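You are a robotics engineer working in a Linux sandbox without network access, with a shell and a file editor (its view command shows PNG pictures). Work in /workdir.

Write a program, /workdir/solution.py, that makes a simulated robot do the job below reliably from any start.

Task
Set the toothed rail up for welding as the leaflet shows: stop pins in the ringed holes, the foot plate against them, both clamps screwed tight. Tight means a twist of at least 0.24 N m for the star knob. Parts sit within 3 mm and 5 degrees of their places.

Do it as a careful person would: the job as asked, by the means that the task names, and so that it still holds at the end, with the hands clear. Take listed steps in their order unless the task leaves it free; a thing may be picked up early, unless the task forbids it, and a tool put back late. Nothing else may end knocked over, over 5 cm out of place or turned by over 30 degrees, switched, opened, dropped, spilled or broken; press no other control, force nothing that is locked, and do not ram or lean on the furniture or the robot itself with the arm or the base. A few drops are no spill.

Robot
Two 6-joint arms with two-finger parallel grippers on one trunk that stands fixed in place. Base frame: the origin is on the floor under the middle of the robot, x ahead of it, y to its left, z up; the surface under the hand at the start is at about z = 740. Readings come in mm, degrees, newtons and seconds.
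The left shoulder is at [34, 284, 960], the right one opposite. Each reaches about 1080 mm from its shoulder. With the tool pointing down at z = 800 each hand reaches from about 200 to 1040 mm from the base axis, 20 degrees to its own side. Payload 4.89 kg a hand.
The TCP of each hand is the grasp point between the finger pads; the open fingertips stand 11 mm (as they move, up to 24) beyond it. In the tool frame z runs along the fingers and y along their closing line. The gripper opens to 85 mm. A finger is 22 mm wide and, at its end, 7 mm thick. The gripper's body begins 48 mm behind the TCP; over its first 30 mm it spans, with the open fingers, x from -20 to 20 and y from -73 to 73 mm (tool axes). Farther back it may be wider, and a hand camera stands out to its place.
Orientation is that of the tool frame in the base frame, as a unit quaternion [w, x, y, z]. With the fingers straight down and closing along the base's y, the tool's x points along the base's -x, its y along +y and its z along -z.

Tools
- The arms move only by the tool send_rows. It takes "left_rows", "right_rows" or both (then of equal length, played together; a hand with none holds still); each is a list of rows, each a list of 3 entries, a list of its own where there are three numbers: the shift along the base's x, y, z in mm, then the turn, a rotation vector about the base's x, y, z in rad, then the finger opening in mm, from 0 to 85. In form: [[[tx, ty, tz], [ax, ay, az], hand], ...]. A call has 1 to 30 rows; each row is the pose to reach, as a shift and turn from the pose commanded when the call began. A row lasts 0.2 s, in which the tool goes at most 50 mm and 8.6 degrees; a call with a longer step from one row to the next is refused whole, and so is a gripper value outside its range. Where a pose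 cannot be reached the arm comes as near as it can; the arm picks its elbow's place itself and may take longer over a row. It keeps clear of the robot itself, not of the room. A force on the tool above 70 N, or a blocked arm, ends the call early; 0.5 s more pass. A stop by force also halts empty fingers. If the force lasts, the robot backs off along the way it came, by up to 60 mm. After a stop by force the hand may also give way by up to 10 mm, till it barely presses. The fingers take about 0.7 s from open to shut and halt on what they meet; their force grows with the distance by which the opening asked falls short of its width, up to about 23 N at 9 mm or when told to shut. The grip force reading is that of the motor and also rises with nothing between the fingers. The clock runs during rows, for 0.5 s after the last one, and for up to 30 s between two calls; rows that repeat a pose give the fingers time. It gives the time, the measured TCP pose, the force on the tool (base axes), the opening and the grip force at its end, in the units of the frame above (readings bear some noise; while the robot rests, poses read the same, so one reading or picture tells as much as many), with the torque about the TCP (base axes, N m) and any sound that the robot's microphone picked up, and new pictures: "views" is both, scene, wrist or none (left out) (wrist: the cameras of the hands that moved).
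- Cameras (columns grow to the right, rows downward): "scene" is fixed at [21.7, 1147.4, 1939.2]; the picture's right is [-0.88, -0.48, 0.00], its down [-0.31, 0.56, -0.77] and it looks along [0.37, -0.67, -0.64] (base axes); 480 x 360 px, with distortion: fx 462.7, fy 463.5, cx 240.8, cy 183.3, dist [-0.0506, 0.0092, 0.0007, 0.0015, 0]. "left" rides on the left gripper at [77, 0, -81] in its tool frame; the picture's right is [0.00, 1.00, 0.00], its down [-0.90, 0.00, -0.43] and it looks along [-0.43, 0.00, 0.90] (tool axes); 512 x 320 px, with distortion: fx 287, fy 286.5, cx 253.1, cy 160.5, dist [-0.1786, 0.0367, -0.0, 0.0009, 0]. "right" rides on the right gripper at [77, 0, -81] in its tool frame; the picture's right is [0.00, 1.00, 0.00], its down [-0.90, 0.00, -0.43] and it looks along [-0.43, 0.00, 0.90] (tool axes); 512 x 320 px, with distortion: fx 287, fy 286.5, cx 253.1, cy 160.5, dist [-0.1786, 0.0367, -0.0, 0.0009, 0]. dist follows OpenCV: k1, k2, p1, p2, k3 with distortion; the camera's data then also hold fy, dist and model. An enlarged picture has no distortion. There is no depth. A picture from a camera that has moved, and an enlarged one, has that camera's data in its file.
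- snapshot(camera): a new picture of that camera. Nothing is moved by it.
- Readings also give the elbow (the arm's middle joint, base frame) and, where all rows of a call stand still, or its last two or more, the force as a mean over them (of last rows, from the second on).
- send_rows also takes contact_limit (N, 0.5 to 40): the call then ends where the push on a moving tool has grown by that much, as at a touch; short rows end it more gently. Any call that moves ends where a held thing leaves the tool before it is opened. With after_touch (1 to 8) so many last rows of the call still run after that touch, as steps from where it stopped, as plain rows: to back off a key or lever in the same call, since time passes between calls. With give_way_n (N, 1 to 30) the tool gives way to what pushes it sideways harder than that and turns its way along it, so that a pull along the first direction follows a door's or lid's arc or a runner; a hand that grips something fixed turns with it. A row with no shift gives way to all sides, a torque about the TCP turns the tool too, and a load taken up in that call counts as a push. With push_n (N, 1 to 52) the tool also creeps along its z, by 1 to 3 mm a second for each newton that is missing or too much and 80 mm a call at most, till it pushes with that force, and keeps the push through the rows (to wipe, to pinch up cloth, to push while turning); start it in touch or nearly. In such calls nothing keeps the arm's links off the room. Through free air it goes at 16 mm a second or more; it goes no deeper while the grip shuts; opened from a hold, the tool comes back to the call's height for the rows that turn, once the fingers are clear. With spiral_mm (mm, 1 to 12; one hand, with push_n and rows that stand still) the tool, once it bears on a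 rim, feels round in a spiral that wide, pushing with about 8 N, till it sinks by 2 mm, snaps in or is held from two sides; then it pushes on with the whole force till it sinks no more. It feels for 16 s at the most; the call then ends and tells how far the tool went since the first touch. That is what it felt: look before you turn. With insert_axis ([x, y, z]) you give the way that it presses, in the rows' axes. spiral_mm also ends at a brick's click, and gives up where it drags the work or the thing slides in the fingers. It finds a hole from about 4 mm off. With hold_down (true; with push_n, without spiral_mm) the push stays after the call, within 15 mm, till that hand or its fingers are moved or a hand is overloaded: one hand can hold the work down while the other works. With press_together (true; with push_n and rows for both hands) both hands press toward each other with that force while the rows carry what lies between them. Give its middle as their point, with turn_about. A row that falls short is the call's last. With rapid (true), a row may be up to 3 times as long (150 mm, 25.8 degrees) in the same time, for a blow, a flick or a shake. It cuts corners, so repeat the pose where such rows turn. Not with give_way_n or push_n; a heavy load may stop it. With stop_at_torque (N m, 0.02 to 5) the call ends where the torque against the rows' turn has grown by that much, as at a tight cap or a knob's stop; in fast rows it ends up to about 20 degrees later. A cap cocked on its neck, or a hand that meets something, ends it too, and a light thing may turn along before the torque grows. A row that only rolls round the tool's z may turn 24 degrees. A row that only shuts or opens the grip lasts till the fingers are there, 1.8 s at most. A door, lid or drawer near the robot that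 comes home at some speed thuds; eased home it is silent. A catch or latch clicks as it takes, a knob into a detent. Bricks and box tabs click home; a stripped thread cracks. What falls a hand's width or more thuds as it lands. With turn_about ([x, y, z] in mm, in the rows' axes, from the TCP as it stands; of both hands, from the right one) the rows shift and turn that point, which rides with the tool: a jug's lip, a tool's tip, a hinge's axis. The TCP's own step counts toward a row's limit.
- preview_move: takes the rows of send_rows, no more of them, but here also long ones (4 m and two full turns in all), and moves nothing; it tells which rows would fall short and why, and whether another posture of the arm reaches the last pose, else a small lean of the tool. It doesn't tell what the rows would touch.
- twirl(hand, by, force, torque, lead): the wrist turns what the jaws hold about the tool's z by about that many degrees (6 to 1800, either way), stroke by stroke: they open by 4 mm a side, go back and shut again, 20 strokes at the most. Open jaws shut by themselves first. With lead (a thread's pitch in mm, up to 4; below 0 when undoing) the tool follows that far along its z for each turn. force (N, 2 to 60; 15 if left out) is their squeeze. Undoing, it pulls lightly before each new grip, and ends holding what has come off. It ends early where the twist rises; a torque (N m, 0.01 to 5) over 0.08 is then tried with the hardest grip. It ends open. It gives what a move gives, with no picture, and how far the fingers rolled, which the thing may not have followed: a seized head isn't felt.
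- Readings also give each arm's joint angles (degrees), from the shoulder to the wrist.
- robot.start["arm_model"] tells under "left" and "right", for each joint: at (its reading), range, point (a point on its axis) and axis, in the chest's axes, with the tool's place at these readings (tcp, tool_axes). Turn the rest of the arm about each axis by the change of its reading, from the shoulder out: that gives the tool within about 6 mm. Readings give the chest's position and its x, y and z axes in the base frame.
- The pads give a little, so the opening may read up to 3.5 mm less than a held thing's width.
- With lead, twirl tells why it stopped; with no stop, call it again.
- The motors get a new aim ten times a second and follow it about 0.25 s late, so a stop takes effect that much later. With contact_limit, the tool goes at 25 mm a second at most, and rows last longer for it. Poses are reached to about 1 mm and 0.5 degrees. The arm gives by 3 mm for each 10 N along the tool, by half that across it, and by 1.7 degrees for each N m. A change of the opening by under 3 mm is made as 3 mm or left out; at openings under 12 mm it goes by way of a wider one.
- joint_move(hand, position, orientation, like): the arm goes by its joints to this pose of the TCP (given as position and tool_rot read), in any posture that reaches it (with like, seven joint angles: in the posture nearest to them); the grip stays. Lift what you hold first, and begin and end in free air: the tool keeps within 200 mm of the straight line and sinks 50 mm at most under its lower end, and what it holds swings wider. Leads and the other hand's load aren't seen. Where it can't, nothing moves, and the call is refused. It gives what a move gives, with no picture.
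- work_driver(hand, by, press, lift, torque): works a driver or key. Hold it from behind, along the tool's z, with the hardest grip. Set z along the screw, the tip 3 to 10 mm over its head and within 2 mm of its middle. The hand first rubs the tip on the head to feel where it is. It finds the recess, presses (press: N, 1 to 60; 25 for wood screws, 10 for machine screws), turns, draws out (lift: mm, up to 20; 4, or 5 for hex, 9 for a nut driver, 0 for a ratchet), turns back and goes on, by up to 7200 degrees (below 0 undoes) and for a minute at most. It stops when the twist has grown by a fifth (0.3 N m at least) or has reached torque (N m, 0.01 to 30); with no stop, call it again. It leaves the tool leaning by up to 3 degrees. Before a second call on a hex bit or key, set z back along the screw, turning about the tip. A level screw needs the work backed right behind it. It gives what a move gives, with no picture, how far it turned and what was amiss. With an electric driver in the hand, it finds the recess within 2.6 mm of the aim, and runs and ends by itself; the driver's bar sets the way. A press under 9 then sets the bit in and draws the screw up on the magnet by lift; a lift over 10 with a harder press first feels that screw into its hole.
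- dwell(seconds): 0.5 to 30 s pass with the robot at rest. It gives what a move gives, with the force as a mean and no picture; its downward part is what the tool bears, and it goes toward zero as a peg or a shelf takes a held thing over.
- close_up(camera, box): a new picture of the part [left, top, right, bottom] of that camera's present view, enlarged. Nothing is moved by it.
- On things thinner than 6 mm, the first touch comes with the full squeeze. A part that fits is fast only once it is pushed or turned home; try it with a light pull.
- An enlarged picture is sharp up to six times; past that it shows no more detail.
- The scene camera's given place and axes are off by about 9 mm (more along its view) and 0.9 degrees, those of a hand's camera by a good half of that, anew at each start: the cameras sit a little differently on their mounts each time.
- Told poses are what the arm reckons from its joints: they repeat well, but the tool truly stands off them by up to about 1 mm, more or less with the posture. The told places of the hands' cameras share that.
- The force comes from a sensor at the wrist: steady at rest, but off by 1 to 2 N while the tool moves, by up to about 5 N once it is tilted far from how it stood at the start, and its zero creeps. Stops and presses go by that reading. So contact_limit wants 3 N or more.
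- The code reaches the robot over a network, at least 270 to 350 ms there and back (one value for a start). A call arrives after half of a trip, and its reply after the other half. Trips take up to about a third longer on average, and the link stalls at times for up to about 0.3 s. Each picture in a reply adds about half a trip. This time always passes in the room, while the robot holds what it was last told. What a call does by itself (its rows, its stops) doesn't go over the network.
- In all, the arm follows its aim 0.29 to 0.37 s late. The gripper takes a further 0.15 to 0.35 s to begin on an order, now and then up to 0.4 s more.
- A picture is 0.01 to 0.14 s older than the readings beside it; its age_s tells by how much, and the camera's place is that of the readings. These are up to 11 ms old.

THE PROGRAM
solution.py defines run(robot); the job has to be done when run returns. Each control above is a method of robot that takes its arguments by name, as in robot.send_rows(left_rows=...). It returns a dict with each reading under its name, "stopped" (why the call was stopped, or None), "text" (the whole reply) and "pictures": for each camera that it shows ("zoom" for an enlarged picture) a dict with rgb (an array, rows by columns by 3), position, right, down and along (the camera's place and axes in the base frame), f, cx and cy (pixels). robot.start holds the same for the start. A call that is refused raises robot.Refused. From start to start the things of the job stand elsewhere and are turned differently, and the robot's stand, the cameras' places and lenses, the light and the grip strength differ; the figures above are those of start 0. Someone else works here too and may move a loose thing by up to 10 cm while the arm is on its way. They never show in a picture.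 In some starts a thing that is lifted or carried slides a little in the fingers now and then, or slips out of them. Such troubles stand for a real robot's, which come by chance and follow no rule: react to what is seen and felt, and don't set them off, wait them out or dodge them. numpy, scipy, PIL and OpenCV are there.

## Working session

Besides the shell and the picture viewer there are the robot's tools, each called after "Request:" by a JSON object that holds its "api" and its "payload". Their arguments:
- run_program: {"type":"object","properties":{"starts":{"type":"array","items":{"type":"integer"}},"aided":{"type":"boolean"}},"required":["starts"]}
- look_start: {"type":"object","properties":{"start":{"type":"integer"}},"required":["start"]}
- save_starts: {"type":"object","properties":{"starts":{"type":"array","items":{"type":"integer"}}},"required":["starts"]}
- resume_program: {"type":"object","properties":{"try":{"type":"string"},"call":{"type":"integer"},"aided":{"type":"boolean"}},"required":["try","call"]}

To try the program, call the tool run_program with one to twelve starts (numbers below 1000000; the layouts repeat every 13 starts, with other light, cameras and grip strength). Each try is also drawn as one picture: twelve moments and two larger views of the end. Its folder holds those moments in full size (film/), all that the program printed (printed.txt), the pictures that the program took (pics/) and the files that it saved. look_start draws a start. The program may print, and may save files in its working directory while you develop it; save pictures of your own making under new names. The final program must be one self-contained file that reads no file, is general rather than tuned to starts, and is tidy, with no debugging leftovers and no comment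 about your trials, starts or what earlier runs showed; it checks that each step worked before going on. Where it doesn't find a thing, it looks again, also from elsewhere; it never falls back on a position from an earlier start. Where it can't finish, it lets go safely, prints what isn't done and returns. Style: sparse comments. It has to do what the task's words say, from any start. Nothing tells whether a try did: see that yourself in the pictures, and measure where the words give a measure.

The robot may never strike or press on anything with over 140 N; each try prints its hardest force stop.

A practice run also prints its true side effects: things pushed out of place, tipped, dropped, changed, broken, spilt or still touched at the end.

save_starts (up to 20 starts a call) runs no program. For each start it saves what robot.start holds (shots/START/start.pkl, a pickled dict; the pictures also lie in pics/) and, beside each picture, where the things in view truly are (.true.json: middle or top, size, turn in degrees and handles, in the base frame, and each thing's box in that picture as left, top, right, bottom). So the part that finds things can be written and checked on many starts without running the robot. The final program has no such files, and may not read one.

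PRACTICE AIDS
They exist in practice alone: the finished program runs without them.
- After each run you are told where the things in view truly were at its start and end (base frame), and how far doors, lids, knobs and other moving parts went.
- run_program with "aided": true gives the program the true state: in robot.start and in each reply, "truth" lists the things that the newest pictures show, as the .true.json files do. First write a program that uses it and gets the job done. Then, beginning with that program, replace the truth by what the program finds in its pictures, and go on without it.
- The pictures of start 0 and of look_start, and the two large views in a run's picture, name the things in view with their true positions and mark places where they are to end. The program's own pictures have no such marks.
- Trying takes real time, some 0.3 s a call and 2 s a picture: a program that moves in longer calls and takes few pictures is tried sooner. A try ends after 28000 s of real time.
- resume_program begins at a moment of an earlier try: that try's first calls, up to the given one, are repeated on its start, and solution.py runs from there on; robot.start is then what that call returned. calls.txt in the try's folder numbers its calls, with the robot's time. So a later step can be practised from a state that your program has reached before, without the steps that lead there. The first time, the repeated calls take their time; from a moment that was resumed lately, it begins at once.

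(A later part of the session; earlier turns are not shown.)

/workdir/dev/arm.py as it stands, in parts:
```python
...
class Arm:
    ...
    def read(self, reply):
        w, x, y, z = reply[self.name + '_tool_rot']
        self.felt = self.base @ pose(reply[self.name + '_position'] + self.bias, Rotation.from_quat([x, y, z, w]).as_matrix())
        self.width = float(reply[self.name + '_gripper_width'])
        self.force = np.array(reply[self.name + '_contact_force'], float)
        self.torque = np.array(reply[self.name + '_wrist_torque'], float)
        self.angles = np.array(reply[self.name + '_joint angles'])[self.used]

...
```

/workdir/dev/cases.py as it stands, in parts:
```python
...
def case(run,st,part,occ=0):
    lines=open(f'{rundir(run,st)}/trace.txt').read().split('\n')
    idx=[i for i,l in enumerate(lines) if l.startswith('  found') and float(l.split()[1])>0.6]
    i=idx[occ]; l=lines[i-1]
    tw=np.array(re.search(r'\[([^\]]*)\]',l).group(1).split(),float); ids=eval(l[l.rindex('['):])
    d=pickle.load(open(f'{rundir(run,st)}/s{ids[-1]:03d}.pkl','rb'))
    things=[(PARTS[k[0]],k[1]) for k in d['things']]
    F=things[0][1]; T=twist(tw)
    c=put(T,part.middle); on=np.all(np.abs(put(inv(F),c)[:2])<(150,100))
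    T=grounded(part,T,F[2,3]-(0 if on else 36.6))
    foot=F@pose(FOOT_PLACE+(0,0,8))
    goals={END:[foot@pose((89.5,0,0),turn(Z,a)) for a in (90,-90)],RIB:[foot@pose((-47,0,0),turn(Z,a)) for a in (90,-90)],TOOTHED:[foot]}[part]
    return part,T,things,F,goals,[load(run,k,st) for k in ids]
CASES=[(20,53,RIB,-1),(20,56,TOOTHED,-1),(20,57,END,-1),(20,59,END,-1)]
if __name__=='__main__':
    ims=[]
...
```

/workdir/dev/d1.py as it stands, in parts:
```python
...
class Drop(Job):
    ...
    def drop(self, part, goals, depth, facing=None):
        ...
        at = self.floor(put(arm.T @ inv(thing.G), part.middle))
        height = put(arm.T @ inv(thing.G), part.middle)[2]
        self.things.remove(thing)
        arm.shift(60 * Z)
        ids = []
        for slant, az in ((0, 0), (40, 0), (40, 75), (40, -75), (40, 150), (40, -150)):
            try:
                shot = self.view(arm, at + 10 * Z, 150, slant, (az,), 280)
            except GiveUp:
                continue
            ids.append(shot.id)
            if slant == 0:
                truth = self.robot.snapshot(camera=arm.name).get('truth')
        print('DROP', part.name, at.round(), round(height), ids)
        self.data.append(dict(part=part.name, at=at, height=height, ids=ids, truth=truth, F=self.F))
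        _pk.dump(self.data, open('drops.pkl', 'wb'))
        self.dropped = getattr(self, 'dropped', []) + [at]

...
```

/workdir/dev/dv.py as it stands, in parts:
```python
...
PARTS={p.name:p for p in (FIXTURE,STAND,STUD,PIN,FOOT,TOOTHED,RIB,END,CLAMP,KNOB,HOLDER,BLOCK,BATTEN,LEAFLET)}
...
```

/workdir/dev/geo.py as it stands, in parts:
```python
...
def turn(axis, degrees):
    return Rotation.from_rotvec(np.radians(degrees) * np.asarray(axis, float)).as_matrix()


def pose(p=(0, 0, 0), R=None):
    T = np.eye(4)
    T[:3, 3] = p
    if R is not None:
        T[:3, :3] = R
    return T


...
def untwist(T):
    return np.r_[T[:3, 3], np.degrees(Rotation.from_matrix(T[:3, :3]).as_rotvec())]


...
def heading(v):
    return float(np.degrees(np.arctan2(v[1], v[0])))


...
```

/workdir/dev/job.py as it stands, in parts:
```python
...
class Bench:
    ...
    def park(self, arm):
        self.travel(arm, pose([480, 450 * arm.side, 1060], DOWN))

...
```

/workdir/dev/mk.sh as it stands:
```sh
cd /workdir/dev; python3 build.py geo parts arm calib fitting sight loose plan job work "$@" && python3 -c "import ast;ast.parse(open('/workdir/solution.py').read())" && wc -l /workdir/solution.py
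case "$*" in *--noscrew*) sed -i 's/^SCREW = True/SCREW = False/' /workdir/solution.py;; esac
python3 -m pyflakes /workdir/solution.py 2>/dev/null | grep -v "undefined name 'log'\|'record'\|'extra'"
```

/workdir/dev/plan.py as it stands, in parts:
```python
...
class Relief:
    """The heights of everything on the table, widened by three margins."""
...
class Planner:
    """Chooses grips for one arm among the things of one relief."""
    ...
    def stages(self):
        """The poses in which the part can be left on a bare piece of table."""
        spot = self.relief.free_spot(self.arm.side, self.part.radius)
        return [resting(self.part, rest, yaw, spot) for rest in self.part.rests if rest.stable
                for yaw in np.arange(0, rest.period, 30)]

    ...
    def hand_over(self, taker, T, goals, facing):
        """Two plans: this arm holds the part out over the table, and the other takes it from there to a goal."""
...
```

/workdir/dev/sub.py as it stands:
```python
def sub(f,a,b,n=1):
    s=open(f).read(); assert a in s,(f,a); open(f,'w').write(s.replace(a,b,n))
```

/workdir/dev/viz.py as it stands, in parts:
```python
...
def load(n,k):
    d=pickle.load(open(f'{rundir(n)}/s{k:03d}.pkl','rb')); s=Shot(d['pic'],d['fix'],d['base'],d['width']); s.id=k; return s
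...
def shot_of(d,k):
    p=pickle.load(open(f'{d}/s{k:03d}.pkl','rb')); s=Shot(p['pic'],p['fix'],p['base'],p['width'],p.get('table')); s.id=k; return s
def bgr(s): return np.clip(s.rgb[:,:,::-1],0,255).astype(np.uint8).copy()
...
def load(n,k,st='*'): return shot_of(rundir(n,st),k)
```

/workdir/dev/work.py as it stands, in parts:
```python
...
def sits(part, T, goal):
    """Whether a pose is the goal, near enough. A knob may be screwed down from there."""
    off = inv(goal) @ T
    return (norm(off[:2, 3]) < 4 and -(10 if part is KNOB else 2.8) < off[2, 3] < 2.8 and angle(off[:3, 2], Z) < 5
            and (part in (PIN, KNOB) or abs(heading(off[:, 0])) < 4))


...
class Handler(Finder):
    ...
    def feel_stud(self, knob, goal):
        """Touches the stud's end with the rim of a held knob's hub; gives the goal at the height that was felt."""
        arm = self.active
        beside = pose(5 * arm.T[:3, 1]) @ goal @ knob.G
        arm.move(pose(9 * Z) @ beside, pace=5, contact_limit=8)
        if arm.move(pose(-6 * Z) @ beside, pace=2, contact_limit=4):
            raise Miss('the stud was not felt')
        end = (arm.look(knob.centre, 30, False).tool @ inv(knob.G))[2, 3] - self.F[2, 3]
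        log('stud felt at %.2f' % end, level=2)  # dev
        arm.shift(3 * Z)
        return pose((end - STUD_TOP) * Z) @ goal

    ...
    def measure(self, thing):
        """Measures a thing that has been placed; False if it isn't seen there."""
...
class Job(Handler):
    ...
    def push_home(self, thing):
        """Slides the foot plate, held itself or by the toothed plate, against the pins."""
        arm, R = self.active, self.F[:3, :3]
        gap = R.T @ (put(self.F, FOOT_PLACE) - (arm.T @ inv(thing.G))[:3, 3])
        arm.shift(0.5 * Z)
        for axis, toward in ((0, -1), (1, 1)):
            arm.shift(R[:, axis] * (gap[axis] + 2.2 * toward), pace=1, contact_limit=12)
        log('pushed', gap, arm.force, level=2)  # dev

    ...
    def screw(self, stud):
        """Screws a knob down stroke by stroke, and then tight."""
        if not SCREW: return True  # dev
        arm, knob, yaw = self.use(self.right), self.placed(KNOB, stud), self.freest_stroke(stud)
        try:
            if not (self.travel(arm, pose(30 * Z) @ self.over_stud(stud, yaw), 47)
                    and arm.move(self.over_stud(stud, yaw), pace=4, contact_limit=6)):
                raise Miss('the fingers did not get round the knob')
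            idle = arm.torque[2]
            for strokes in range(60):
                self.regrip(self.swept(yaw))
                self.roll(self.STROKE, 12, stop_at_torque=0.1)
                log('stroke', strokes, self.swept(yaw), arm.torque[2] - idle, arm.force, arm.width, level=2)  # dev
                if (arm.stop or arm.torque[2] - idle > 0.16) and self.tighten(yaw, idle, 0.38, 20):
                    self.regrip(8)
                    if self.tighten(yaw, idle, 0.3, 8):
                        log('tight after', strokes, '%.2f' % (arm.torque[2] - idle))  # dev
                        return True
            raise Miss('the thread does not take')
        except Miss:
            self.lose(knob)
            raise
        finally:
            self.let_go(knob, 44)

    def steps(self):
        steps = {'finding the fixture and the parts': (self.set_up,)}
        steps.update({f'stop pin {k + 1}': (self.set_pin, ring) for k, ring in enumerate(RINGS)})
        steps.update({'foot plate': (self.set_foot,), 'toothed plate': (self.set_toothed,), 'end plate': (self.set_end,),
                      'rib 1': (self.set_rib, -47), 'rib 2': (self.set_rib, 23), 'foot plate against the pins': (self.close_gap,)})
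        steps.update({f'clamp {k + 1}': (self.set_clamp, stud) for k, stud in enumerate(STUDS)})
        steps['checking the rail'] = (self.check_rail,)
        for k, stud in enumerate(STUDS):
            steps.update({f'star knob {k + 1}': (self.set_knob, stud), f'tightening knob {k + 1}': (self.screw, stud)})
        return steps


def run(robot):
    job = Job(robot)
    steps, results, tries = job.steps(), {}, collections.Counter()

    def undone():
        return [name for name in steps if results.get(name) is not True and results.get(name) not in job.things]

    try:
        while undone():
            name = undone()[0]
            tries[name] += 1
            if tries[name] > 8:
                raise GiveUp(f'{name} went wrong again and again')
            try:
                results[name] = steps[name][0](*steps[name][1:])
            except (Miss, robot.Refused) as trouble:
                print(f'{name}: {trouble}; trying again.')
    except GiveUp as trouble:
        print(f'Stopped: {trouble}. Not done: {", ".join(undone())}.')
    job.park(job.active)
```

```bash
cd /workdir/dev; cat > t17.py <<'EOF'
from cases import *
import time, collections
from multiprocessing import Pool
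def scene(d, part):
    lines=open(d+'/trace.txt').read().split('\n')
    i=[i for i,l in enumerate(lines) if l.startswith('plan '+part.name)]
    if not i: return None
    k=[int(l.split()[1]) for l in lines[:i[0]] if l.startswith('shot')][-1]
    th=[(PARTS[t[0]],t[1],t[3]) for t in pickle.load(open(f'{d}/s{k:03d}.pkl','rb'))['things']]
    loose=[j for j,t in enumerate(th) if t[0] is part and not t[2]]
    return [t[:2] for j,t in enumerate(th) if j not in loose[:1]]
def job(a):
    d,name=a; part=PARTS[name]; things=scene(d,part)
    if not things: return []
    F=things[0][1]; rel=Relief(things,F[2,3]-36.6); foot=F@pose(FOOT_PLACE+(0,0,8))
    goals={END:[foot@pose((89.5,0,0),turn(Z,a)) for a in (90,-90)],RIB:[foot@pose((-47,0,0),turn(Z,a)) for a in (90,-90)],TOOTHED:[foot]}[part]
    rng=np.random.default_rng(1); out=[]
    for n in range(4):
        pl=[Planner(a,part,rel) for a in (L,Rr)]
        S=pl[n%2].stages(); T=S[rng.integers(len(S))]
        t=time.time()
        h=pl[0].hand_over(pl[1],T,goals,None) or pl[1].hand_over(pl[0],T,goals,None)
        out.append((d[-7:],name,bool(h),round(time.time()-t,1),put(T,part.middle).round().tolist(),F[:2,3].round().tolist()))
    return out
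if __name__=='__main__':
    ds=sorted(glob.glob('/workdir/runs/017_*'))
    with Pool(4) as p: res=sum(p.map(job,[(d,n) for d in ds for n in ('end plate','rib','toothed plate')]),[])
    print(collections.Counter((r[1],r[2]) for r in res), max(r[3] for r in res))
    for r in res:
        if not r[2]: print(r)
EOF
nproc; time python3 t17.py
```

```text
2multiprocessing.pool.RemoteTraceback: 
"""
Traceback (most recent call last):
  File "/workdir/dev/t17.py", line 13, in job
    d,name=a; part=PARTS[name]; things=scene(d,part)
                                       ~~~~~^^^^^^^^
  File "/workdir/dev/t17.py", line 9, in scene
    th=[(PARTS[t[0]],t[1],t[3]) for t in pickle.load(open(f'{d}/s{k:03d}.pkl','rb'))['things']]
                                         ~~~~~~~~~~~~~~~~~~~~~~~~~~~~~~~~~~~~~~~~~~~^^^^^^^^^^
KeyError: 'things'
"""

The above exception was the direct cause of the following exception:

Traceback (most recent call last):
  File "/workdir/dev/t17.py", line 27, in <module>
    with Pool(4) as p: res=sum(p.map(job,[(d,n) for d in ds for n in ('end plate','rib','toothed plate')]),[])
                               ~~~~~^^^^^^^^^^^^^^^^^^^^^^^^^^^^^^^^^^^^^^^^^^^^^^^^^^^^^^^^^^^^^^^^^^^^^^
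KeyError: 'things'

real	0m0.670s
user	0m0.785s
sys	0m0.096s
```

```bash
cd /workdir/dev; python3 - <<'EOF'
from sub import sub
sub('work.py','''                        log('tight after', strokes, '%.2f' % (arm.torque[2] - idle))  # dev
''','''                        log('tight after', strokes, '%.2f' % (arm.torque[2] - idle))  # dev
                        knob.T = knob.goal = pose(put(self.F, stud) + 20 * Z, turn(Z, heading(arm.T[:, 0])))
''')
sub('work.py','''    def steps(self):''','''    def last_look(self):
        if not SCREW: return True  # dev
        for thing in [t for t in self.things if t.part in (FOOT, CLAMP, KNOB)]:
            if not (self.measure(thing) and sits(thing.part, thing.T, thing.goal)):
                print(f'The {thing.part.name} does not seem to sit in its place.')
            log('last', thing.part.name, untwist(inv(thing.goal) @ thing.T))  # dev
        return True

    def steps(self):''')
sub('work.py','''(self.screw, stud)})
''','''(self.screw, stud)})
        steps['a last look'] = (self.last_look,)
''')
sub('work.py','''            except (Miss, robot.Refused) as trouble:
                print(f'{name}: {trouble}; trying again.')
    except GiveUp as trouble:
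        print(f'Stopped: {trouble}. Not done: {", ".join(undone())}.')
    job.park(job.active)''','''            except GiveUp:
                raise
            except Exception as trouble:
                if not isinstance(trouble, Miss): import traceback; traceback.print_exc()  # dev
                print(f'{name}: {trouble}; trying again.')
    except GiveUp as trouble:
        print(f'Stopped: {trouble}. Not done: {", ".join(undone())}.')
    with contextlib.suppress(robot.Refused):
        job.park(job.active)''')
EOF
sh mk.sh
```

```text
1961 /workdir/solution.py
```

Request:
{"api": "run_program", "payload": {"starts": [60,61,62,63,64,65,66,67], "aided": true}}

```text
start 60: the program ran to its end; ended at 1654 s after 900 calls; force stops 0; side effects: none; picture: runs/026_start60/film.png
truly, at the start (base frame, mm): stop pin middle [837.0, -164.0, 759.0], turned 116.0 degrees; stop pin middle [905.0, -302.0, 759.0], turned -72.0 degrees; stop pin middle [960.0, -374.0, 759.0], turned 72.0 degrees; slotted foot plate middle [631.0, 294.0, 756.0], turned -90.0 degrees; toothed plate middle [818.0, 345.0, 776.0], turned -82.0 degrees; notched rib middle [743.0, 415.0, 767.0], turned -82.0 degrees; notched rib middle [755.0, 334.0, 767.0], turned -82.0 degrees; round-topped end plate middle [767.0, 253.0, 781.0], turned -82.0 degrees; strap clamp middle [615.0, -226.0, 750.0], turned -69.0 degrees; strap clamp middle [637.0, -282.0, 750.0], turned -69.0 degrees; star knob middle [819.0, -99.0, 752.0], turned 25.0 degrees; star knob middle [662.0, -427.0, 752.0], turned 174.0 degrees; batten middle [646.0, -247.0, 744.0], turned -69.0 degrees; plate rest middle [631.0, 297.0, 746.0], turned -90.0 degrees; pin block middle [788.0, -270.0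, 751.0], turned -90.0 degrees
truly, at the end (base frame, mm): stop pin middle [718.0, -5.0, 782.0], turned -109.0 degrees; stop pin middle [668.0, 145.0, 782.0], turned -72.0 degrees; stop pin middle [718.0, 95.0, 782.0], turned 73.0 degrees; slotted foot plate middle [681.0, 33.0, 781.0], turned -90.0 degrees; toothed plate middle [681.0, 40.0, 808.0], turned -90.0 degrees; notched rib middle [682.0, 11.0, 806.0], turned -180.0 degrees; notched rib middle [682.0, 80.0, 806.0], turned -179.0 degrees; round-topped end plate middle [682.0, -57.0, 813.0], turned -180.0 degrees; strap clamp middle [639.0, 120.0, 787.0], turned -90.0 degrees; strap clamp middle [639.0, -30.0, 787.0], turned -90.0 degrees; star knob middle [638.0, 120.0, 809.0], turned 8.0 degrees; star knob middle [638.0, -30.0, 809.0], turned 138.0 degrees; plate rest middle [631.0, 297.0, 746.0], turned -90.0 degrees; batten middle [646.0, -247.0, 744.0], turned -69.0 degrees
  LOST it slipped out of the fingers [740.  15. 815.] from [ 839. -165.  759.] 27
stop pin 1: it slipped out of the fingers; trying again.
  search stop pin [740.  15. 815.] [28, 29, 30, 31] [[790.0, -20.0, 783.0], [669.0, 139.0, 783.0], [718.0, 93.0, 779.0]]
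  found 0.85 [788.5 -22.5 789.1] tilt 90
plan stop pin False right 5.8 [ -3.35 -12.52  -4.96 -29.36  38.26  70.88] 24 (36, 36)
plan stop pin False right 9.4 [-10.91   0.    -6.9   46.59   0.   173.87] 24 (36, 36)
plan stop pin True right 5.5 [-16.39   0.    23.24 157.43  -0.    87.27] 24 (36, 36)
tight after 35 0.55
  LOST it has been moved [ 664. -428.  753.] from [ 664. -428.  753.] 191
star knob 2: it has been moved; trying again.
  search star knob [ 664. -428.  753.] [195, 196, 197, 198] [[643.0, -365.0, 755.0], [612.0, -631.0, 751.0], [524.0, -624.0, 751.0]]
  found 0.71 [ 642.5 -365.2  753. ] tilt 0
tight after 35 0.51
last clamp [ 0.07  0.02  0.    0.    0.   -0.09]
last clamp [-0.32  0.22  0.    0.    0.    0.29]
last foot plate [-1.44  1.81  0.    0.    0.    0.1 ]
checked star knob [ 0.04 -0.12  0.63 -0.14  0.33 -4.6 ] q 0.38 [218, 219, 220]
last star knob [ 0.14 -0.04  0.    0.    0.   -4.65]
checked star knob [-0.3  -0.28 -0.14 -0.01  0.02  0.27] q 0.12 [221, 222, 223]
checked star knob [ 0.12 -0.51  1.16  0.2  -0.25 12.7 ] q 0.19 [224, 225, 226]
The star knob does not seem to sit in its place.
last star knob [0. 0. 0. 0. 0. 0.]

start 61: the program ran to its end; ended at 1685 s after 938 calls; force stops 0; side effects: none; picture: runs/026_start61/film.png
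truly, at the start (base frame, mm): stop pin middle [642.0, -268.0, 752.0], turned -90.0 degrees; stop pin middle [793.0, -326.0, 759.0], turned -149.0 degrees; stop pin middle [847.0, -400.0, 759.0], turned -111.0 degrees; slotted foot plate middle [571.0, 201.0, 756.0], turned -76.0 degrees; toothed plate middle [753.0, 270.0, 776.0], turned -70.0 degrees; notched rib middle [666.0, 324.0, 767.0], turned -70.0 degrees; notched rib middle [693.0, 246.0, 767.0], turned -70.0 degrees; round-topped end plate middle [721.0, 169.0, 781.0], turned -70.0 degrees; strap clamp middle [551.0, -260.0, 747.0], turned -30.0 degrees; strap clamp middle [575.0, -405.0, 747.0], turned 72.0 degrees; star knob middle [561.0, -565.0, 752.0], turned 137.0 degrees; star knob middle [477.0, -379.0, 752.0], turned -9.0 degrees; pin block middle [712.0, -341.0, 751.0], turned -91.0 degrees; batten middle [640.0, -335.0, 744.0], turned -90.0 degrees; plate rest middle [571.0, 204.0, 746.0], turned -76.0 degrees; plate holder middle [723.0, 257.0, 751.0], turned -70.0 degrees
truly, at the end (base frame, mm): stop pin middle [668.0, -105.0, 782.0], turned -93.0 degrees; stop pin middle [618.0, 45.0, 782.0], turned -144.0 degrees; stop pin middle [668.0, -5.0, 782.0], turned -110.0 degrees; slotted foot plate middle [631.0, -66.0, 781.0], turned -90.0 degrees; toothed plate middle [631.0, -60.0, 808.0], turned -90.0 degrees; notched rib middle [631.0, -89.0, 806.0], turned -180.0 degrees; notched rib middle [631.0, -19.0, 806.0], turned -180.0 degrees; round-topped end plate middle [632.0, -156.0, 813.0], turned -179.0 degrees; strap clamp middle [589.0, 19.0, 787.0], turned -90.0 degrees; strap clamp middle [590.0, -130.0, 787.0], turned -90.0 degrees; star knob middle [588.0, -130.0, 809.0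], turned 132.0 degrees; star knob middle [588.0, 20.0, 809.0], turned -51.0 degrees; batten middle [640.0, -335.0, 744.0], turned -90.0 degrees; pin block middle [712.0, -341.0, 751.0], turned -91.0 degrees; plate rest middle [571.0, 204.0, 746.0], turned -76.0 degrees; plate holder middle [723.0, 257.0, 751.0], turned -70.0 degrees
plan stop pin False right 2.6 [-16.08   0.     5.   -69.28  69.28 -69.28] 38 (50, 50)
plan stop pin True right 5.4 [-16.39   0.    23.24 157.43  -0.    87.27] 24 (36, 36)
in hand clamp [-0.56  0.14 -3.86  0.02 15.39  0.01] [0.16 0.25 0.28 1.  ] 22.0 124
seat star knob 3 [ 0.2   0.51  1.12  0.03  0.03 -0.04]
seat star knob 4 [-0.    0.44  1.12  0.02  0.02 -0.03]
seat star knob 5 [-0.19  0.58  1.16  0.02 -0.02 -0.02]
seat star knob 6 [ 0.21  0.5   1.11  0.02  0.   -0.01]
seat star knob 7 [-0.02  0.25  1.62  0.02 -0.02 -0.02]
seat star knob 8 [-0.59 -0.05  2.13  0.02 -0.02 -0.  ]
seat star knob 9 [ 1.72  0.42  3.29 -0.    0.03 -0.04]
seat star knob 10 [ 0.95 -0.23  3.72  0.01 -0.02 -0.05]
seat star knob 11 [-0.95  1.27  3.7   0.02 -0.04  0.  ]
  LOST it does not go in [587.  22. 820.] from [ 477. -377.  753.] 179
star knob 1: it does not go in; trying again.
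  search star knob [ 477. -377.  755.] [185, 186, 187, 188] [[477.0, -376.0, 754.0], [548.0, -185.0, 746.0]]
  found 0.64 [ 476.6 -376.5  752.6] tilt 0
tight after 35 0.50
tight after 35 0.43
last clamp [0.21 0.2  0.   0.   0.   0.05]
last clamp [ 0.39 -0.41  0.    0.    0.    0.2 ]
last foot plate [-1.73  1.38  0.    0.    0.    0.29]
checked star knob [ 0.67  0.1  -0.03  0.08  0.19  0.47] q 0.10 [219, 220, 221]
checked star knob [ 1.04 -2.03 -1.88  0.81  0.17  4.23] q 0.09 [222, 223, 224]
The star knob does not seem to sit in its place.
last star knob [0. 0. 0. 0. 0. 0.]
checked star knob [-0.29 -0.53 -0.07  0.03  0.06 -0.13] q 0.10 [225, 226, 227]
checked star knob [-1.41  1.44  0.64 -0.62  0.23  1.4 ] q 0.11 [228, 229, 230]
The star knob does not seem to sit in its place.
last star knob [-0.  0.  0.  0.  0.  0.]

start 62: the program ran to its end; ended at 1677 s after 940 calls; force stops 0; side effects: none; picture: runs/026_start62/film.png
truly, at the start (base frame, mm): stop pin middle [606.0, -247.0, 759.0], turned 8.0 degrees; stop pin middle [802.0, -372.0, 752.0], turned -112.0 degrees; stop pin middle [584.0, -569.0, 759.0], turned 51.0 degrees; slotted foot plate middle [517.0, 244.0, 756.0], turned -99.0 degrees; toothed plate middle [727.0, 184.0, 776.0], turned -100.0 degrees; notched rib middle [678.0, 275.0, 767.0], turned -100.0 degrees; notched rib middle [664.0, 194.0, 767.0], turned -100.0 degrees; round-topped end plate middle [650.0, 113.0, 781.0], turned -100.0 degrees; strap clamp middle [493.0, -316.0, 747.0], turned -26.0 degrees; strap clamp middle [552.0, -357.0, 747.0], turned 0.0 degrees; star knob middle [493.0, -403.0, 752.0], turned 149.0 degrees; star knob middle [485.0, -476.0, 752.0], turned 69.0 degrees; batten middle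 [590.0, -335.0, 744.0], turned -90.0 degrees; pin block middle [729.0, -345.0, 751.0], turned -108.0 degrees; plate holder middle [695.0, 188.0, 751.0], turned -100.0 degrees; plate rest middle [518.0, 246.0, 746.0], turned -99.0 degrees
truly, at the end (base frame, mm): stop pin middle [568.0, 46.0, 782.0], turned 12.0 degrees; stop pin middle [618.0, -5.0, 782.0], turned 138.0 degrees; stop pin middle [618.0, -105.0, 782.0], turned 52.0 degrees; slotted foot plate middle [581.0, -66.0, 781.0], turned -90.0 degrees; toothed plate middle [581.0, -60.0, 808.0], turned -90.0 degrees; notched rib middle [581.0, -89.0, 806.0], turned -180.0 degrees; notched rib middle [581.0, -19.0, 806.0], turned -179.0 degrees; round-topped end plate middle [582.0, -156.0, 813.0], turned -180.0 degrees; strap clamp middle [539.0, 20.0, 787.0], turned -90.0 degrees; strap clamp middle [538.0, -130.0, 787.0], turned -90.0 degrees; star knob middle [538.0, 20.0, 809.0], turned 130.0 degrees; star knob middle [538.0, -130.0, 809.0], turned 62.0 degrees; batten middle [590.0, -335.0, 744.0], turned -90.0 degrees; plate rest middle [518.0, 246.0, 746.0], turned -99.0 degrees; pin block middle [729.0, -345.0, 751.0], turned -108.0 degrees
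  LOST it has been moved [ 607. -246.  759.] from [ 607. -246.  759.] 25
stop pin 1: it has been moved; trying again.
  search stop pin [ 607. -246.  759.] [26, 27, 28, 29] [[669.0, -306.0, 758.0], [617.0, -106.0, 778.0]]
  found 0.99 [ 668.9 -306.2  758.2] tilt 0
plan stop pin False right 0.0 [-15.33   0.    13.     0.    90.     0.  ] 24 (36, 36)
plan stop pin True right 5.7 [-16.39   0.    23.24   0.   122.     0.  ] 24 (36, 36)
  LOST it does not go in [581. -60. 842.] from [727. 185. 776.] 91
toothed plate: it does not go in; trying again.
  search toothed plate [727. 185. 810.] [99, 100, 101, 102] [[726.0, 176.0, 774.0], [878.0, 385.0, 813.0]]
  found 0.83 [727.4 185.7 776.6] tilt 1
  LOST it slipped out of the fingers [ 493. -316.  775.] from [ 493. -316.  747.] 155
clamp 1: it slipped out of the fingers; trying again.
  search clamp [ 493. -316.  775.] [156, 157, 158, 159] [[491.0, -317.0, 750.0]]
  found 1.03 [ 493.1 -316.1  746.8] tilt 9
tight after 34 0.46
tight after 35 0.46
last clamp [-0.8  -0.46  0.    0.    0.    0.25]
last foot plate [-1.43  1.57  0.    0.    0.    0.21]
checked star knob [-0.42 -0.82 -0.03 -0.01 -0.03 -0.29] q 0.10 [225, 226, 227]
checked star knob [-0.2  -0.49  0.37 -0.59  0.19 -7.52] q 0.17 [228, 229, 230]
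The star knob does not seem to sit in its place.
last star knob [ 0.  0.  0.  0.  0. -0.]
checked star knob [ 0.53 -0.26  0.12 -0.16  0.02 -0.27] q 0.10 [231, 232, 233]
checked star knob [ 0.27 -2.03  0.61  0.54 -0.11 -2.84] q 0.11 [234, 235, 236]
The star knob does not seem to sit in its place.
last star knob [-0.  0.  0.  0.  0. -0.]
last clamp [-0.17  0.08  0.    0.    0.    0.25]

start 63: the program ran to its end; ended at 1408 s after 800 calls; force stops 0; side effects: none; picture: runs/026_start63/film.png
truly, at the start (base frame, mm): stop pin middle [772.0, -136.0, 759.0], turned -27.0 degrees; stop pin middle [598.0, -372.0, 759.0], turned 48.0 degrees; stop pin middle [718.0, -503.0, 759.0], turned -31.0 degrees; slotted foot plate middle [506.0, 185.0, 756.0], turned -88.0 degrees; toothed plate middle [746.0, 296.0, 776.0], turned -91.0 degrees; notched rib middle [683.0, 378.0, 767.0], turned -91.0 degrees; notched rib middle [682.0, 296.0, 767.0], turned -91.0 degrees; round-topped end plate middle [680.0, 214.0, 781.0], turned -91.0 degrees; strap clamp middle [576.0, -235.0, 747.0], turned -104.0 degrees; strap clamp middle [518.0, -364.0, 747.0], turned 70.0 degrees; star knob middle [828.0, -377.0, 752.0], turned -65.0 degrees; star knob middle [680.0, -428.0, 752.0], turned 101.0 degrees; plate holder middle [714.0, 296.0, 751.0], turned -91.0 degrees; batten middle [640.0, -285.0, 744.0], turned -90.0 degrees; pin block middle [738.0, -320.0, 751.0], turned -90.0 degrees; plate rest middle [506.0, 187.0, 746.0], turned -88.0 degrees
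truly, at the end (base frame, mm): stop pin middle [618.0, 95.0, 782.0], turned -24.0 degrees; stop pin middle [668.0, 45.0, 782.0], turned 49.0 degrees; stop pin middle [668.0, -55.0, 782.0], turned -30.0 degrees; slotted foot plate middle [631.0, -17.0, 781.0], turned -90.0 degrees; toothed plate middle [632.0, -10.0, 808.0], turned -90.0 degrees; notched rib middle [632.0, -40.0, 806.0], turned 0.0 degrees; notched rib middle [632.0, 30.0, 806.0], turned 0.0 degrees; round-topped end plate middle [632.0, -107.0, 813.0], turned -180.0 degrees; strap clamp middle [589.0, 70.0, 787.0], turned -90.0 degrees; strap clamp middle [588.0, -81.0, 787.0], turned -90.0 degrees; star knob middle [588.0, -80.0, 809.0], turned -114.0 degrees; star knob middle [588.0, 70.0, 809.0], turned 69.0 degrees; batten middle [640.0, -285.0, 744.0], turned -90.0 degrees; plate rest middle [506.0, 187.0, 746.0], turned -88.0 degrees; plate holder middle [714.0, 296.0, 751.0], turned -91.0 degrees; pin block middle [738.0, -320.0, 751.0], turned -90.0 degrees
  LOST it has been moved [ 715. -504.  758.] from [ 715. -504.  758.] 45
stop pin 3: it has been moved; trying again.
  search stop pin [ 715. -504.  758.] [46, 47, 48, 49] [[618.0, -502.0, 757.0]]
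  found 0.92 [ 617.8 -502.7  757.6] tilt 0
tight after 35 0.55
tight after 35 0.46
last clamp [-0.87 -0.68  0.    0.    0.   -0.18]
last clamp [-0.45  0.22  0.    0.    0.    0.06]
last foot plate [-1.46  1.8   0.    0.    0.    0.1 ]
checked star knob [ 0.1   0.32 -0.02 -0.09  0.03  0.61] q 0.11 [187, 188, 189]
checked star knob [ 0.54 -2.25 -0.46  0.39  0.14  5.86] q 0.10 [190, 191, 192]
The star knob does not seem to sit in its place.
last star knob [ 0.  0.  0.  0.  0. -0.]
checked star knob [ 0.2   0.12  0.7   0.13  0.21 -2.81] q 0.42 [193, 194, 195]
last star knob [ 0.24 -0.19  0.    0.    0.   -2.77]

start 64: the program ran to its end; ended at 1558 s after 896 calls; force stops 0; side effects: none; picture: runs/026_start64/film.png
truly, at the start (base frame, mm): stop pin middle [880.0, -214.0, 759.0], turned 107.0 degrees; stop pin middle [887.0, -373.0, 759.0], turned -41.0 degrees; stop pin middle [755.0, -491.0, 759.0], turned -124.0 degrees; slotted foot plate middle [614.0, 218.0, 756.0], turned -72.0 degrees; toothed plate middle [792.0, 207.0, 776.0], turned -93.0 degrees; notched rib middle [732.0, 291.0, 767.0], turned -93.0 degrees; notched rib middle [728.0, 209.0, 767.0], turned -93.0 degrees; round-topped end plate middle [724.0, 127.0, 781.0], turned -93.0 degrees; strap clamp middle [689.0, -294.0, 747.0], turned -10.0 degrees; strap clamp middle [618.0, -351.0, 747.0], turned -156.0 degrees; star knob middle [567.0, -146.0, 752.0], turned -113.0 degrees; star knob middle [545.0, -341.0, 752.0], turned -20.0 degrees; plate rest middle [613.0, 220.0, 746.0], turned -72.0 degrees; batten middle [740.0, -335.0, 744.0], turned -90.0 degrees; plate holder middle [760.0, 207.0, 751.0], turned -93.0 degrees
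truly, at the end (base frame, mm): stop pin middle [718.0, 45.0, 782.0], turned 108.0 degrees; stop pin middle [768.0, -5.0, 782.0], turned -41.0 degrees; stop pin middle [768.0, -105.0, 782.0], turned -124.0 degrees; slotted foot plate middle [732.0, -67.0, 781.0], turned -90.0 degrees; toothed plate middle [732.0, -60.0, 808.0], turned -90.0 degrees; notched rib middle [732.0, -89.0, 806.0], turned -180.0 degrees; notched rib middle [732.0, -19.0, 806.0], turned -180.0 degrees; round-topped end plate middle [732.0, -156.0, 813.0], turned -180.0 degrees; strap clamp middle [688.0, 20.0, 787.0], turned -90.0 degrees; strap clamp middle [689.0, -130.0, 787.0], turned -90.0 degrees; star knob middle [688.0, 20.0, 809.0], turned -123.0 degrees; star knob middle [688.0, -130.0, 809.0], turned -47.0 degrees; plate rest middle [613.0, 220.0, 746.0], turned -72.0 degrees; batten middle [740.0, -335.0, 744.0], turned -90.0 degrees
tight after 35 0.43
seat star knob 3 [ 0.39 -0.13  1.06 -0.06 -0.25  0.17]
seat star knob 4 [ 0.38  0.41  1.08 -0.09 -0.3   0.19]
seat star knob 5 [ 0.21  0.1   1.14  0.15 -0.39  0.18]
seat star knob 6 [-0.69 -0.37  2.27  0.06  0.23  0.23]
seat star knob 7 [-0.65  0.17  2.53 -0.02  0.03  0.21]
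seat star knob 8 [ 1.32 -0.64  2.91  0.02  0.04  0.22]
seat star knob 9 [ 0.49  0.34  2.23 -0.01  0.03  0.28]
seat star knob 10 [-0.81 -0.19  3.13  0.03  0.03  0.25]
seat star knob 11 [-0.17 -0.61  2.73  0.03  0.02  0.26]
  LOST it does not go in [ 687. -130.  819.] from [ 545. -340.  753.] 181
star knob 2: it does not go in; trying again.
  search star knob [ 544. -340.  753.] [187, 188, 189, 190] [[545.0, -339.0, 754.0], [425.0, -416.0, 842.0], [470.0, -133.0, 782.0]]
  found 0.78 [ 544.4 -339.6  752.8] tilt 0
tight after 34 0.45
last clamp [ 0.16 -0.04  0.    0.    0.    0.1 ]
last clamp [-0.3   0.45  0.    0.    0.   -0.06]
last foot plate [-1.59  2.19  0.    0.    0.    0.31]
checked star knob [-0.12  0.01  0.11 -0.04  0.01  0.03] q 0.11 [210, 211, 212]
checked star knob [-0.63 -0.78 -1.34  0.12 -0.8  10.06] q 0.13 [213, 214, 215]
The star knob does not seem to sit in its place.
last star knob [ 0.  0.  0.  0.  0. -0.]
checked star knob [-0.28 -0.13  0.21  0.08 -0.01  1.06] q 0.12 [216, 217, 218]
checked star knob [ 0.2  -0.44  1.39  0.06 -0.82  9.4 ] q 0.13 [219, 220, 221]
The star knob does not seem to sit in its place.
last star knob [ 0.  0.  0.  0.  0. -0.]

start 65: the program ran to its end; ended at 1576 s after 855 calls; force stops 0; side effects: none; picture: runs/026_start65/film.png
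truly, at the start (base frame, mm): stop pin middle [904.0, -169.0, 752.0], turned -58.0 degrees; stop pin middle [877.0, -307.0, 752.0], turned -109.0 degrees; stop pin middle [988.0, -353.0, 759.0], turned -92.0 degrees; slotted foot plate middle [631.0, 235.0, 756.0], turned -84.0 degrees; toothed plate middle [778.0, 235.0, 776.0], turned -95.0 degrees; notched rib middle [721.0, 321.0, 767.0], turned -95.0 degrees; notched rib middle [714.0, 239.0, 767.0], turned -95.0 degrees; round-topped end plate middle [707.0, 157.0, 781.0], turned -95.0 degrees; strap clamp middle [590.0, -101.0, 747.0], turned -83.0 degrees; strap clamp middle [687.0, -359.0, 750.0], turned -92.0 degrees; star knob middle [579.0, -204.0, 752.0], turned 53.0 degrees; star knob middle [654.0, -305.0, 752.0], turned -37.0 degrees; plate rest middle [631.0, 238.0, 746.0], turned -84.0 degrees; batten middle [708.0, -330.0, 744.0], turned -92.0 degrees; plate holder middle [746.0, 236.0, 751.0], turned -95.0 degrees; pin block middle [814.0, -266.0, 751.0], turned -111.0 degrees
truly, at the end (base frame, mm): stop pin middle [768.0, -55.0, 782.0], turned -169.0 degrees; stop pin middle [768.0, 45.0, 782.0], turned 41.0 degrees; stop pin middle [718.0, 96.0, 782.0], turned -91.0 degrees; slotted foot plate middle [732.0, -16.0, 781.0], turned -90.0 degrees; toothed plate middle [732.0, -10.0, 808.0], turned -90.0 degrees; notched rib middle [732.0, -39.0, 806.0], turned -180.0 degrees; notched rib middle [732.0, 31.0, 806.0], turned -180.0 degrees; round-topped end plate middle [732.0, -106.0, 813.0], turned -179.0 degrees; strap clamp middle [689.0, 70.0, 787.0], turned -90.0 degrees; strap clamp middle [689.0, -80.0, 787.0], turned -90.0 degrees; star knob middle [688.0, 70.0, 809.0], turned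 4.0 degrees; star knob middle [688.0, -80.0, 809.0], turned -63.0 degrees; batten middle [708.0, -330.0, 744.0], turned -92.0 degrees; plate rest middle [631.0, 238.0, 746.0], turned -84.0 degrees
plan stop pin False right 0.3 [-15.33   0.    13.   127.28  -0.   127.28] 24 (36, 36)
plan stop pin False right 0.3 [-15.33   0.    13.   127.28  -0.   127.28] 24 (36, 36)
plan stop pin True right 5.5 [-16.39   0.    23.24 157.43  -0.    87.27] 24 (36, 36)
plan stop pin True right 5.4 [-16.39   0.    23.24 157.43  -0.    87.27] 24 (36, 36)
  LOST it has been moved [ 581. -475.  752.] from [ 581. -475.  752.] 59
stop pin 3: it has been moved; trying again.
  search stop pin [ 581. -475.  752.] [60, 61, 62, 63] [[646.0, -576.0, 750.0]]
  found 0.87 [ 646.  -579.5  752.2] tilt 90
plan stop pin True right 8.6 [ -7.72  13.37  27.43  69.18 119.82 -28.65] 24 (36, 36)
tight after 34 0.61
tight after 34 0.62
last clamp [-0.85  0.12  0.    0.    0.    0.07]
last clamp [-0.1  -0.25  0.    0.    0.    0.04]
last foot plate [-1.28  1.53  0.    0.    0.    0.16]
checked star knob [ 0.57 -1.73  0.17  0.14 -0.02 -0.51] q 0.14 [201, 202, 203]
checked star knob [-1.05  0.1  -0.06 -0.17  2.64 -5.17] q 0.20 [204, 205, 206]
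The star knob does not seem to sit in its place.
last star knob [-0.  0.  0.  0.  0.  0.]
checked star knob [-0.2  -0.26  0.01  0.02  0.17 -0.17] q 0.15 [207, 208, 209]
checked star knob [-0.93 -0.06  0.44  0.5   1.41 -5.22] q 0.23 [210, 211, 212]
The star knob does not seem to sit in its place.
last star knob [0. 0. 0. 0. 0. 0.]

start 66: the program ran to its end; ended at 1363 s after 789 calls; force stops 0; side effects: none; picture: runs/026_start66/film.png
truly, at the start (base frame, mm): stop pin middle [760.0, -160.0, 759.0], turned 12.0 degrees; stop pin middle [795.0, -245.0, 759.0], turned 11.0 degrees; stop pin middle [505.0, -311.0, 759.0], turned -101.0 degrees; slotted foot plate middle [483.0, 370.0, 756.0], turned -101.0 degrees; toothed plate middle [680.0, 350.0, 776.0], turned -68.0 degrees; notched rib middle [591.0, 400.0, 767.0], turned -68.0 degrees; notched rib middle [621.0, 324.0, 767.0], turned -68.0 degrees; round-topped end plate middle [652.0, 248.0, 781.0], turned -68.0 degrees; strap clamp middle [615.0, -188.0, 750.0], turned -96.0 degrees; strap clamp middle [509.0, -192.0, 747.0], turned -179.0 degrees; star knob middle [420.0, -233.0, 752.0], turned 131.0 degrees; star knob middle [600.0, -343.0, 752.0], turned 130.0 degrees; batten middle [632.0, -220.0, 744.0], turned -96.0 degrees; plate holder middle [651.0, 336.0, 751.0], turned -68.0 degrees; pin block middle [688.0, -270.0, 751.0], turned -90.0 degrees; plate rest middle [483.0, 372.0, 746.0], turned -101.0 degrees
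truly, at the end (base frame, mm): stop pin middle [568.0, 145.0, 782.0], turned 13.0 degrees; stop pin middle [618.0, 95.0, 782.0], turned 11.0 degrees; stop pin middle [618.0, -5.0, 782.0], turned -101.0 degrees; slotted foot plate middle [582.0, 34.0, 781.0], turned -90.0 degrees; toothed plate middle [582.0, 40.0, 808.0], turned -90.0 degrees; notched rib middle [582.0, 11.0, 806.0], turned 0.0 degrees; notched rib middle [582.0, 80.0, 806.0], turned 0.0 degrees; round-topped end plate middle [582.0, -56.0, 813.0], turned 0.0 degrees; strap clamp middle [539.0, -30.0, 787.0], turned -90.0 degrees; strap clamp middle [539.0, 120.0, 787.0], turned -90.0 degrees; star knob middle [538.0, 120.0, 809.0], turned 129.0 degrees; star knob middle [538.0, -30.0, 809.0], turned 114.0 degrees; plate rest middle [483.0, 372.0, 746.0], turned -101.0 degrees; plate holder middle [651.0, 336.0, 751.0], turned -68.0 degrees; pin block middle [688.0, -270.0, 751.0], turned -90.0 degrees; batten middle [632.0, -220.0, 744.0], turned -96.0 degrees
in hand end plate [ 0.06 -0.01  6.27  0.    0.33  0.02] [0.18 0.51 0.18 0.53] 48.0 81
tight after 35 0.52
seat star knob 3 [-0.58  0.09  1.    0.03 -0.21 -0.12]
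tight after 35 0.53
last clamp [-0.    0.28  0.    0.    0.   -0.15]
last clamp [-0.27  0.16  0.    0.    0.   -0.02]
last foot plate [-1.69  1.55  0.    0.    0.    0.1 ]
checked star knob [ 0.08  0.22 -0.03 -0.08 -0.12  1.02] q 0.11 [181, 182, 183]
checked star knob [-0.15  0.72 -3.14  0.42  0.38  1.68] q 0.13 [184, 185, 186]
The star knob does not seem to sit in its place.
last star knob [-0.  0.  0.  0.  0. -0.]
checked star knob [ 0.04 -0.04  0.71 -0.2   0.29 -4.01] q 0.46 [187, 188, 189]
last star knob [ 0.19  0.1   0.    0.    0.   -3.99]

start 67: the program ran to its end; ended at 1524 s after 845 calls; force stops 0; side effects: none; picture: runs/026_start67/film.png
truly, at the start (base frame, mm): stop pin middle [735.0, -172.0, 759.0], turned 45.0 degrees; stop pin middle [895.0, -279.0, 759.0], turned -129.0 degrees; stop pin middle [663.0, -385.0, 759.0], turned -77.0 degrees; slotted foot plate middle [540.0, 311.0, 756.0], turned -101.0 degrees; toothed plate middle [740.0, 377.0, 776.0], turned -84.0 degrees; notched rib middle [667.0, 450.0, 767.0], turned -84.0 degrees; notched rib middle [676.0, 368.0, 767.0], turned -84.0 degrees; round-topped end plate middle [685.0, 287.0, 781.0], turned -84.0 degrees; strap clamp middle [590.0, -164.0, 747.0], turned 17.0 degrees; strap clamp middle [557.0, -260.0, 747.0], turned 109.0 degrees; star knob middle [953.0, -332.0, 752.0], turned 153.0 degrees; star knob middle [588.0, -394.0, 752.0], turned 1.0 degrees; plate rest middle [540.0, 313.0, 746.0], turned -101.0 degrees; batten middle [690.0, -235.0, 744.0], turned -90.0 degrees; plate holder middle [708.0, 372.0, 751.0], turned -84.0 degrees; pin block middle [788.0, -270.0, 751.0], turned -90.0 degrees
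truly, at the end (base frame, mm): stop pin middle [668.0, 145.0, 782.0], turned 57.0 degrees; stop pin middle [718.0, 95.0, 782.0], turned -128.0 degrees; stop pin middle [718.0, -5.0, 782.0], turned -78.0 degrees; slotted foot plate middle [681.0, 34.0, 781.0], turned -90.0 degrees; toothed plate middle [681.0, 40.0, 808.0], turned -90.0 degrees; notched rib middle [680.0, 11.0, 806.0], turned -180.0 degrees; notched rib middle [680.0, 81.0, 806.0], turned -180.0 degrees; round-topped end plate middle [681.0, -57.0, 813.0], turned -180.0 degrees; strap clamp middle [638.0, 120.0, 787.0], turned -90.0 degrees; strap clamp middle [639.0, -30.0, 787.0], turned -90.0 degrees; star knob middle [638.0, -30.0, 809.0], turned 131.0 degrees; star knob middle [638.0, 120.0, 809.0], turned 18.0 degrees; plate rest middle [540.0, 313.0, 746.0], turned -101.0 degrees; plate holder middle [708.0, 372.0, 751.0], turned -84.0 degrees; batten middle [690.0, -235.0, 744.0], turned -90.0 degrees
  LOST it has been moved [ 733. -174.  757.] from [ 733. -174.  757.] 25
stop pin 1: it has been moved; trying again.
  search stop pin [ 733. -174.  757.] [26, 27, 28, 29] [[813.0, -154.0, 756.0], [716.0, -8.0, 776.0]]
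  found 0.88 [ 812.7 -154.5  756.3] tilt 0
seat toothed plate 3 [ 0.37  0.16  0.94  0.15 -0.25  0.22]
tight after 34 0.41
tight after 34 0.43
last clamp [-0.38 -0.21  0.    0.    0.    0.  ]
last clamp [-0.74 -0.14  0.    0.    0.    0.29]
last foot plate [-1.85  1.39  0.    0.    0.    0.46]
checked star knob [-0.2  -0.14 -0.22 -0.01  0.03 -0.07] q 0.10 [193, 194, 195]
checked star knob [-0.22 -0.97 -0.04 -1.07  0.5  11.57] q 0.21 [196, 197, 198]
The star knob does not seem to sit in its place.
last star knob [-0.  0.  0.  0.  0.  0.]
checked star knob [ 0.66  0.19 -0.04 -0.02  0.04  0.37] q 0.11 [199, 200, 201]
checked star knob [ 0.26 -1.09  0.62 -1.06  0.49 11.19] q 0.15 [202, 203, 204]
The star knob does not seem to sit in its place.
last star knob [ 0. -0.  0.  0.  0.  0.]
```

```bash
cd /workdir/runs; for d in 026_*; do grep -h "^seat star knob [012] \|stud felt" $d/trace.txt | sed 's/seat star knob//; s/stud felt at/| felt/' | cut -c1-22 | tr '\n' ' '; echo; done; grep -h "^twists" 026_start6[0357]/trace.txt | cut -c1-150; grep -h "seat toothed\|in hand toothed\|unsure\|take toothed" 026_start62/trace.txt | cut -c1-120 | head -36
```

```text
| felt 28.98  0 [-0.24  0.25  0.6   | felt 28.89  0 [ 0.24  0.16  0.76  
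| felt 28.97  0 [ 0.01  0.82  1.14   1 [ 0.23  0.45  1.13   2 [-0.17  0.51  1.13   0 [ 0.33  0.14  2.28  | felt 29.01  0 [ 0.76  0.16  0.92  | felt 28.85  0 [ 0.71  0.96  0.86  
| felt 29.25  0 [ 0.04  0.37  0.79  | felt 29.04  0 [ 0.08  0.32  0.97  
| felt 29.09  0 [-0.37  0.15  0.48  | felt 29.00  0 [-0.3   0.07  0.67  
| felt 28.40  0 [ 0.4  -0.42  1.     1 [ 0.14 -0.11  1.    | felt 28.57  0 [ 0.63  0.14  1.03   1 [ 0.22  0.05  1.02   2 [ 0.34  0.32  1.07   0 [-0.27 -0.02  0.7   | felt 28.75  0 [ 0.4  -0.27  0.7   
| felt 28.64  0 [-0.06  0.25  0.79  | felt 28.98  0 [-0.66  0.43  0.56  
| felt 28.69  0 [ 0.08 -0.31  0.59  | felt 28.66  0 [-0.41  0.52  1.07   1 [-0.17  0.23  1.01   2 [-0.16  0.16  1.08  
| felt 29.05  0 [-0.    0.04  0.73  | felt 28.79  0 [ 0.01  0.01  0.75  
twists [0.15 0.17 0.22 0.29 0.32 0.4  0.45] 34.8
twists [0.43 0.55] 34.8
twists [0.14 0.17 0.23 0.25 0.29 0.36 0.39 0.47] 33.7
twists [0.18 0.46 0.51] 33.7
twists [0.12 0.16 0.24 0.25 0.32 0.42 0.44] 34.9
twists [0.4  0.55] 34.9
twists [0.14 0.12 0.24 0.28 0.38 0.36 0.33 0.36 0.28 0.14 0.41 0.45] 33.6
twists [0.15 0.44 0.46] 33.6
twists [0.12 0.14 0.19 0.22 0.17 0.44 0.32 0.46] 34.8
twists [0.44 0.61] 34.4
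twists [0.09 0.12 0.21 0.12 0.32 0.4  0.38 0.3  0.56 0.45] 34.8
twists [0.54 0.62] 34.4
twists [0.1  0.11 0.17 0.2  0.24 0.34 0.31 0.29 0.26 0.16 0.4  0.42] 34.0
twists [0.16 0.41 0.41] 34.0
twists [0.09 0.14 0.19 0.23 0.33 0.31 0.34 0.31 0.28 0.17 0.38 0.39 0.41] 34.0
twists [0.18 0.41 0.43] 34.0
take toothed plate off [-0.49 -0.38  0.    0.01  0.02  0.12] q 0.86 84
unsure toothed plate 0.14 0.32 [ 2.36  0.   25.86  0.    2.29  0.  ] 86
in hand toothed plate [-0.09  0.21 -0.    0.1   0.03 -0.02] [0.6  0.53 0.45 0.14] 4.8 86
unsure toothed plate 0.15 0.17 [ 0.2   0.   12.01  0.   11.76  0.  ] 87
in hand toothed plate [-0.09  0.1  -0.    0.05  0.02 -0.05] [0.58 0.52 0.42 0.15] 4.8 87
unsure toothed plate 0.14 0.28 [ 0.01 -0.   10.5   0.   -1.22  0.  ] 88
in hand toothed plate [-0.04  0.02 -0.    0.03 -0.   -0.05] [0.6  0.52 0.45 0.14] 4.8 88
unsure toothed plate 0.15 0.23 [ -0.12  -0.    10.04   0.   -12.88  -0.  ] 89
in hand toothed plate [ 0.14  0.03  0.    0.01 -0.03 -0.01] [0.54 0.46 0.4  0.15] 4.8 89
unsure toothed plate 0.16 0.18 [  0.02   0.    20.96   0.   -10.86   0.  ] 90
in hand toothed plate [ 0.07 -0.02  0.    0.01 -0.02  0.03] [0.54 0.48 0.39 0.16] 4.8 90
unsure toothed plate 0.15 0.22 [ 0.22  0.   12.05  0.   -0.47 -0.  ] 92
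in hand toothed plate [ 0.01 -0.02  0.    0.06 -0.01 -0.17] [0.55 0.47 0.41 0.15] 4.8 92
unsure toothed plate 0.16 0.20 [ 2.38 -0.   25.82 -0.    1.9  -0.  ] 93
in hand toothed plate [ 0.01  0.   -0.    0.04 -0.01 -0.02] [0.56 0.48 0.44 0.16] 4.8 93
unsure toothed plate 0.17 0.25 [ 0.02  0.   12.05  0.   -0.77 -0.  ] 94
in hand toothed plate [-0.01  0.02  0.    0.02 -0.    0.01] [0.56 0.48 0.44 0.17] 4.8 94
unsure toothed plate 0.16 0.26 [-0.03  0.   12.05  0.   -0.89  0.  ] 95
in hand toothed plate [-0.02 -0.04  0.    0.02  0.01 -0.  ] [0.56 0.48 0.44 0.16] 4.8 95
take toothed plate off [-0.14 -0.27 -0.    0.01  0.03  0.08] q 0.86 107
in hand toothed plate [ 0.12  0.01  0.    0.01 -0.06 -0.11] [0.8  0.74 0.66 0.48] 4.8 109
in hand toothed plate [-0.01  0.07 -0.    0.04  0.01  0.03] [0.64 0.59 0.51 0.45] 4.8 110
in hand toothed plate [ 0.05 -0.05 -0.    0.11 -0.02  0.04] [0.75 0.71 0.64 0.53] 4.8 111
seat toothed plate 0 [ 0.3  -0.21  0.22  0.09 -0.06 -0.12]
```

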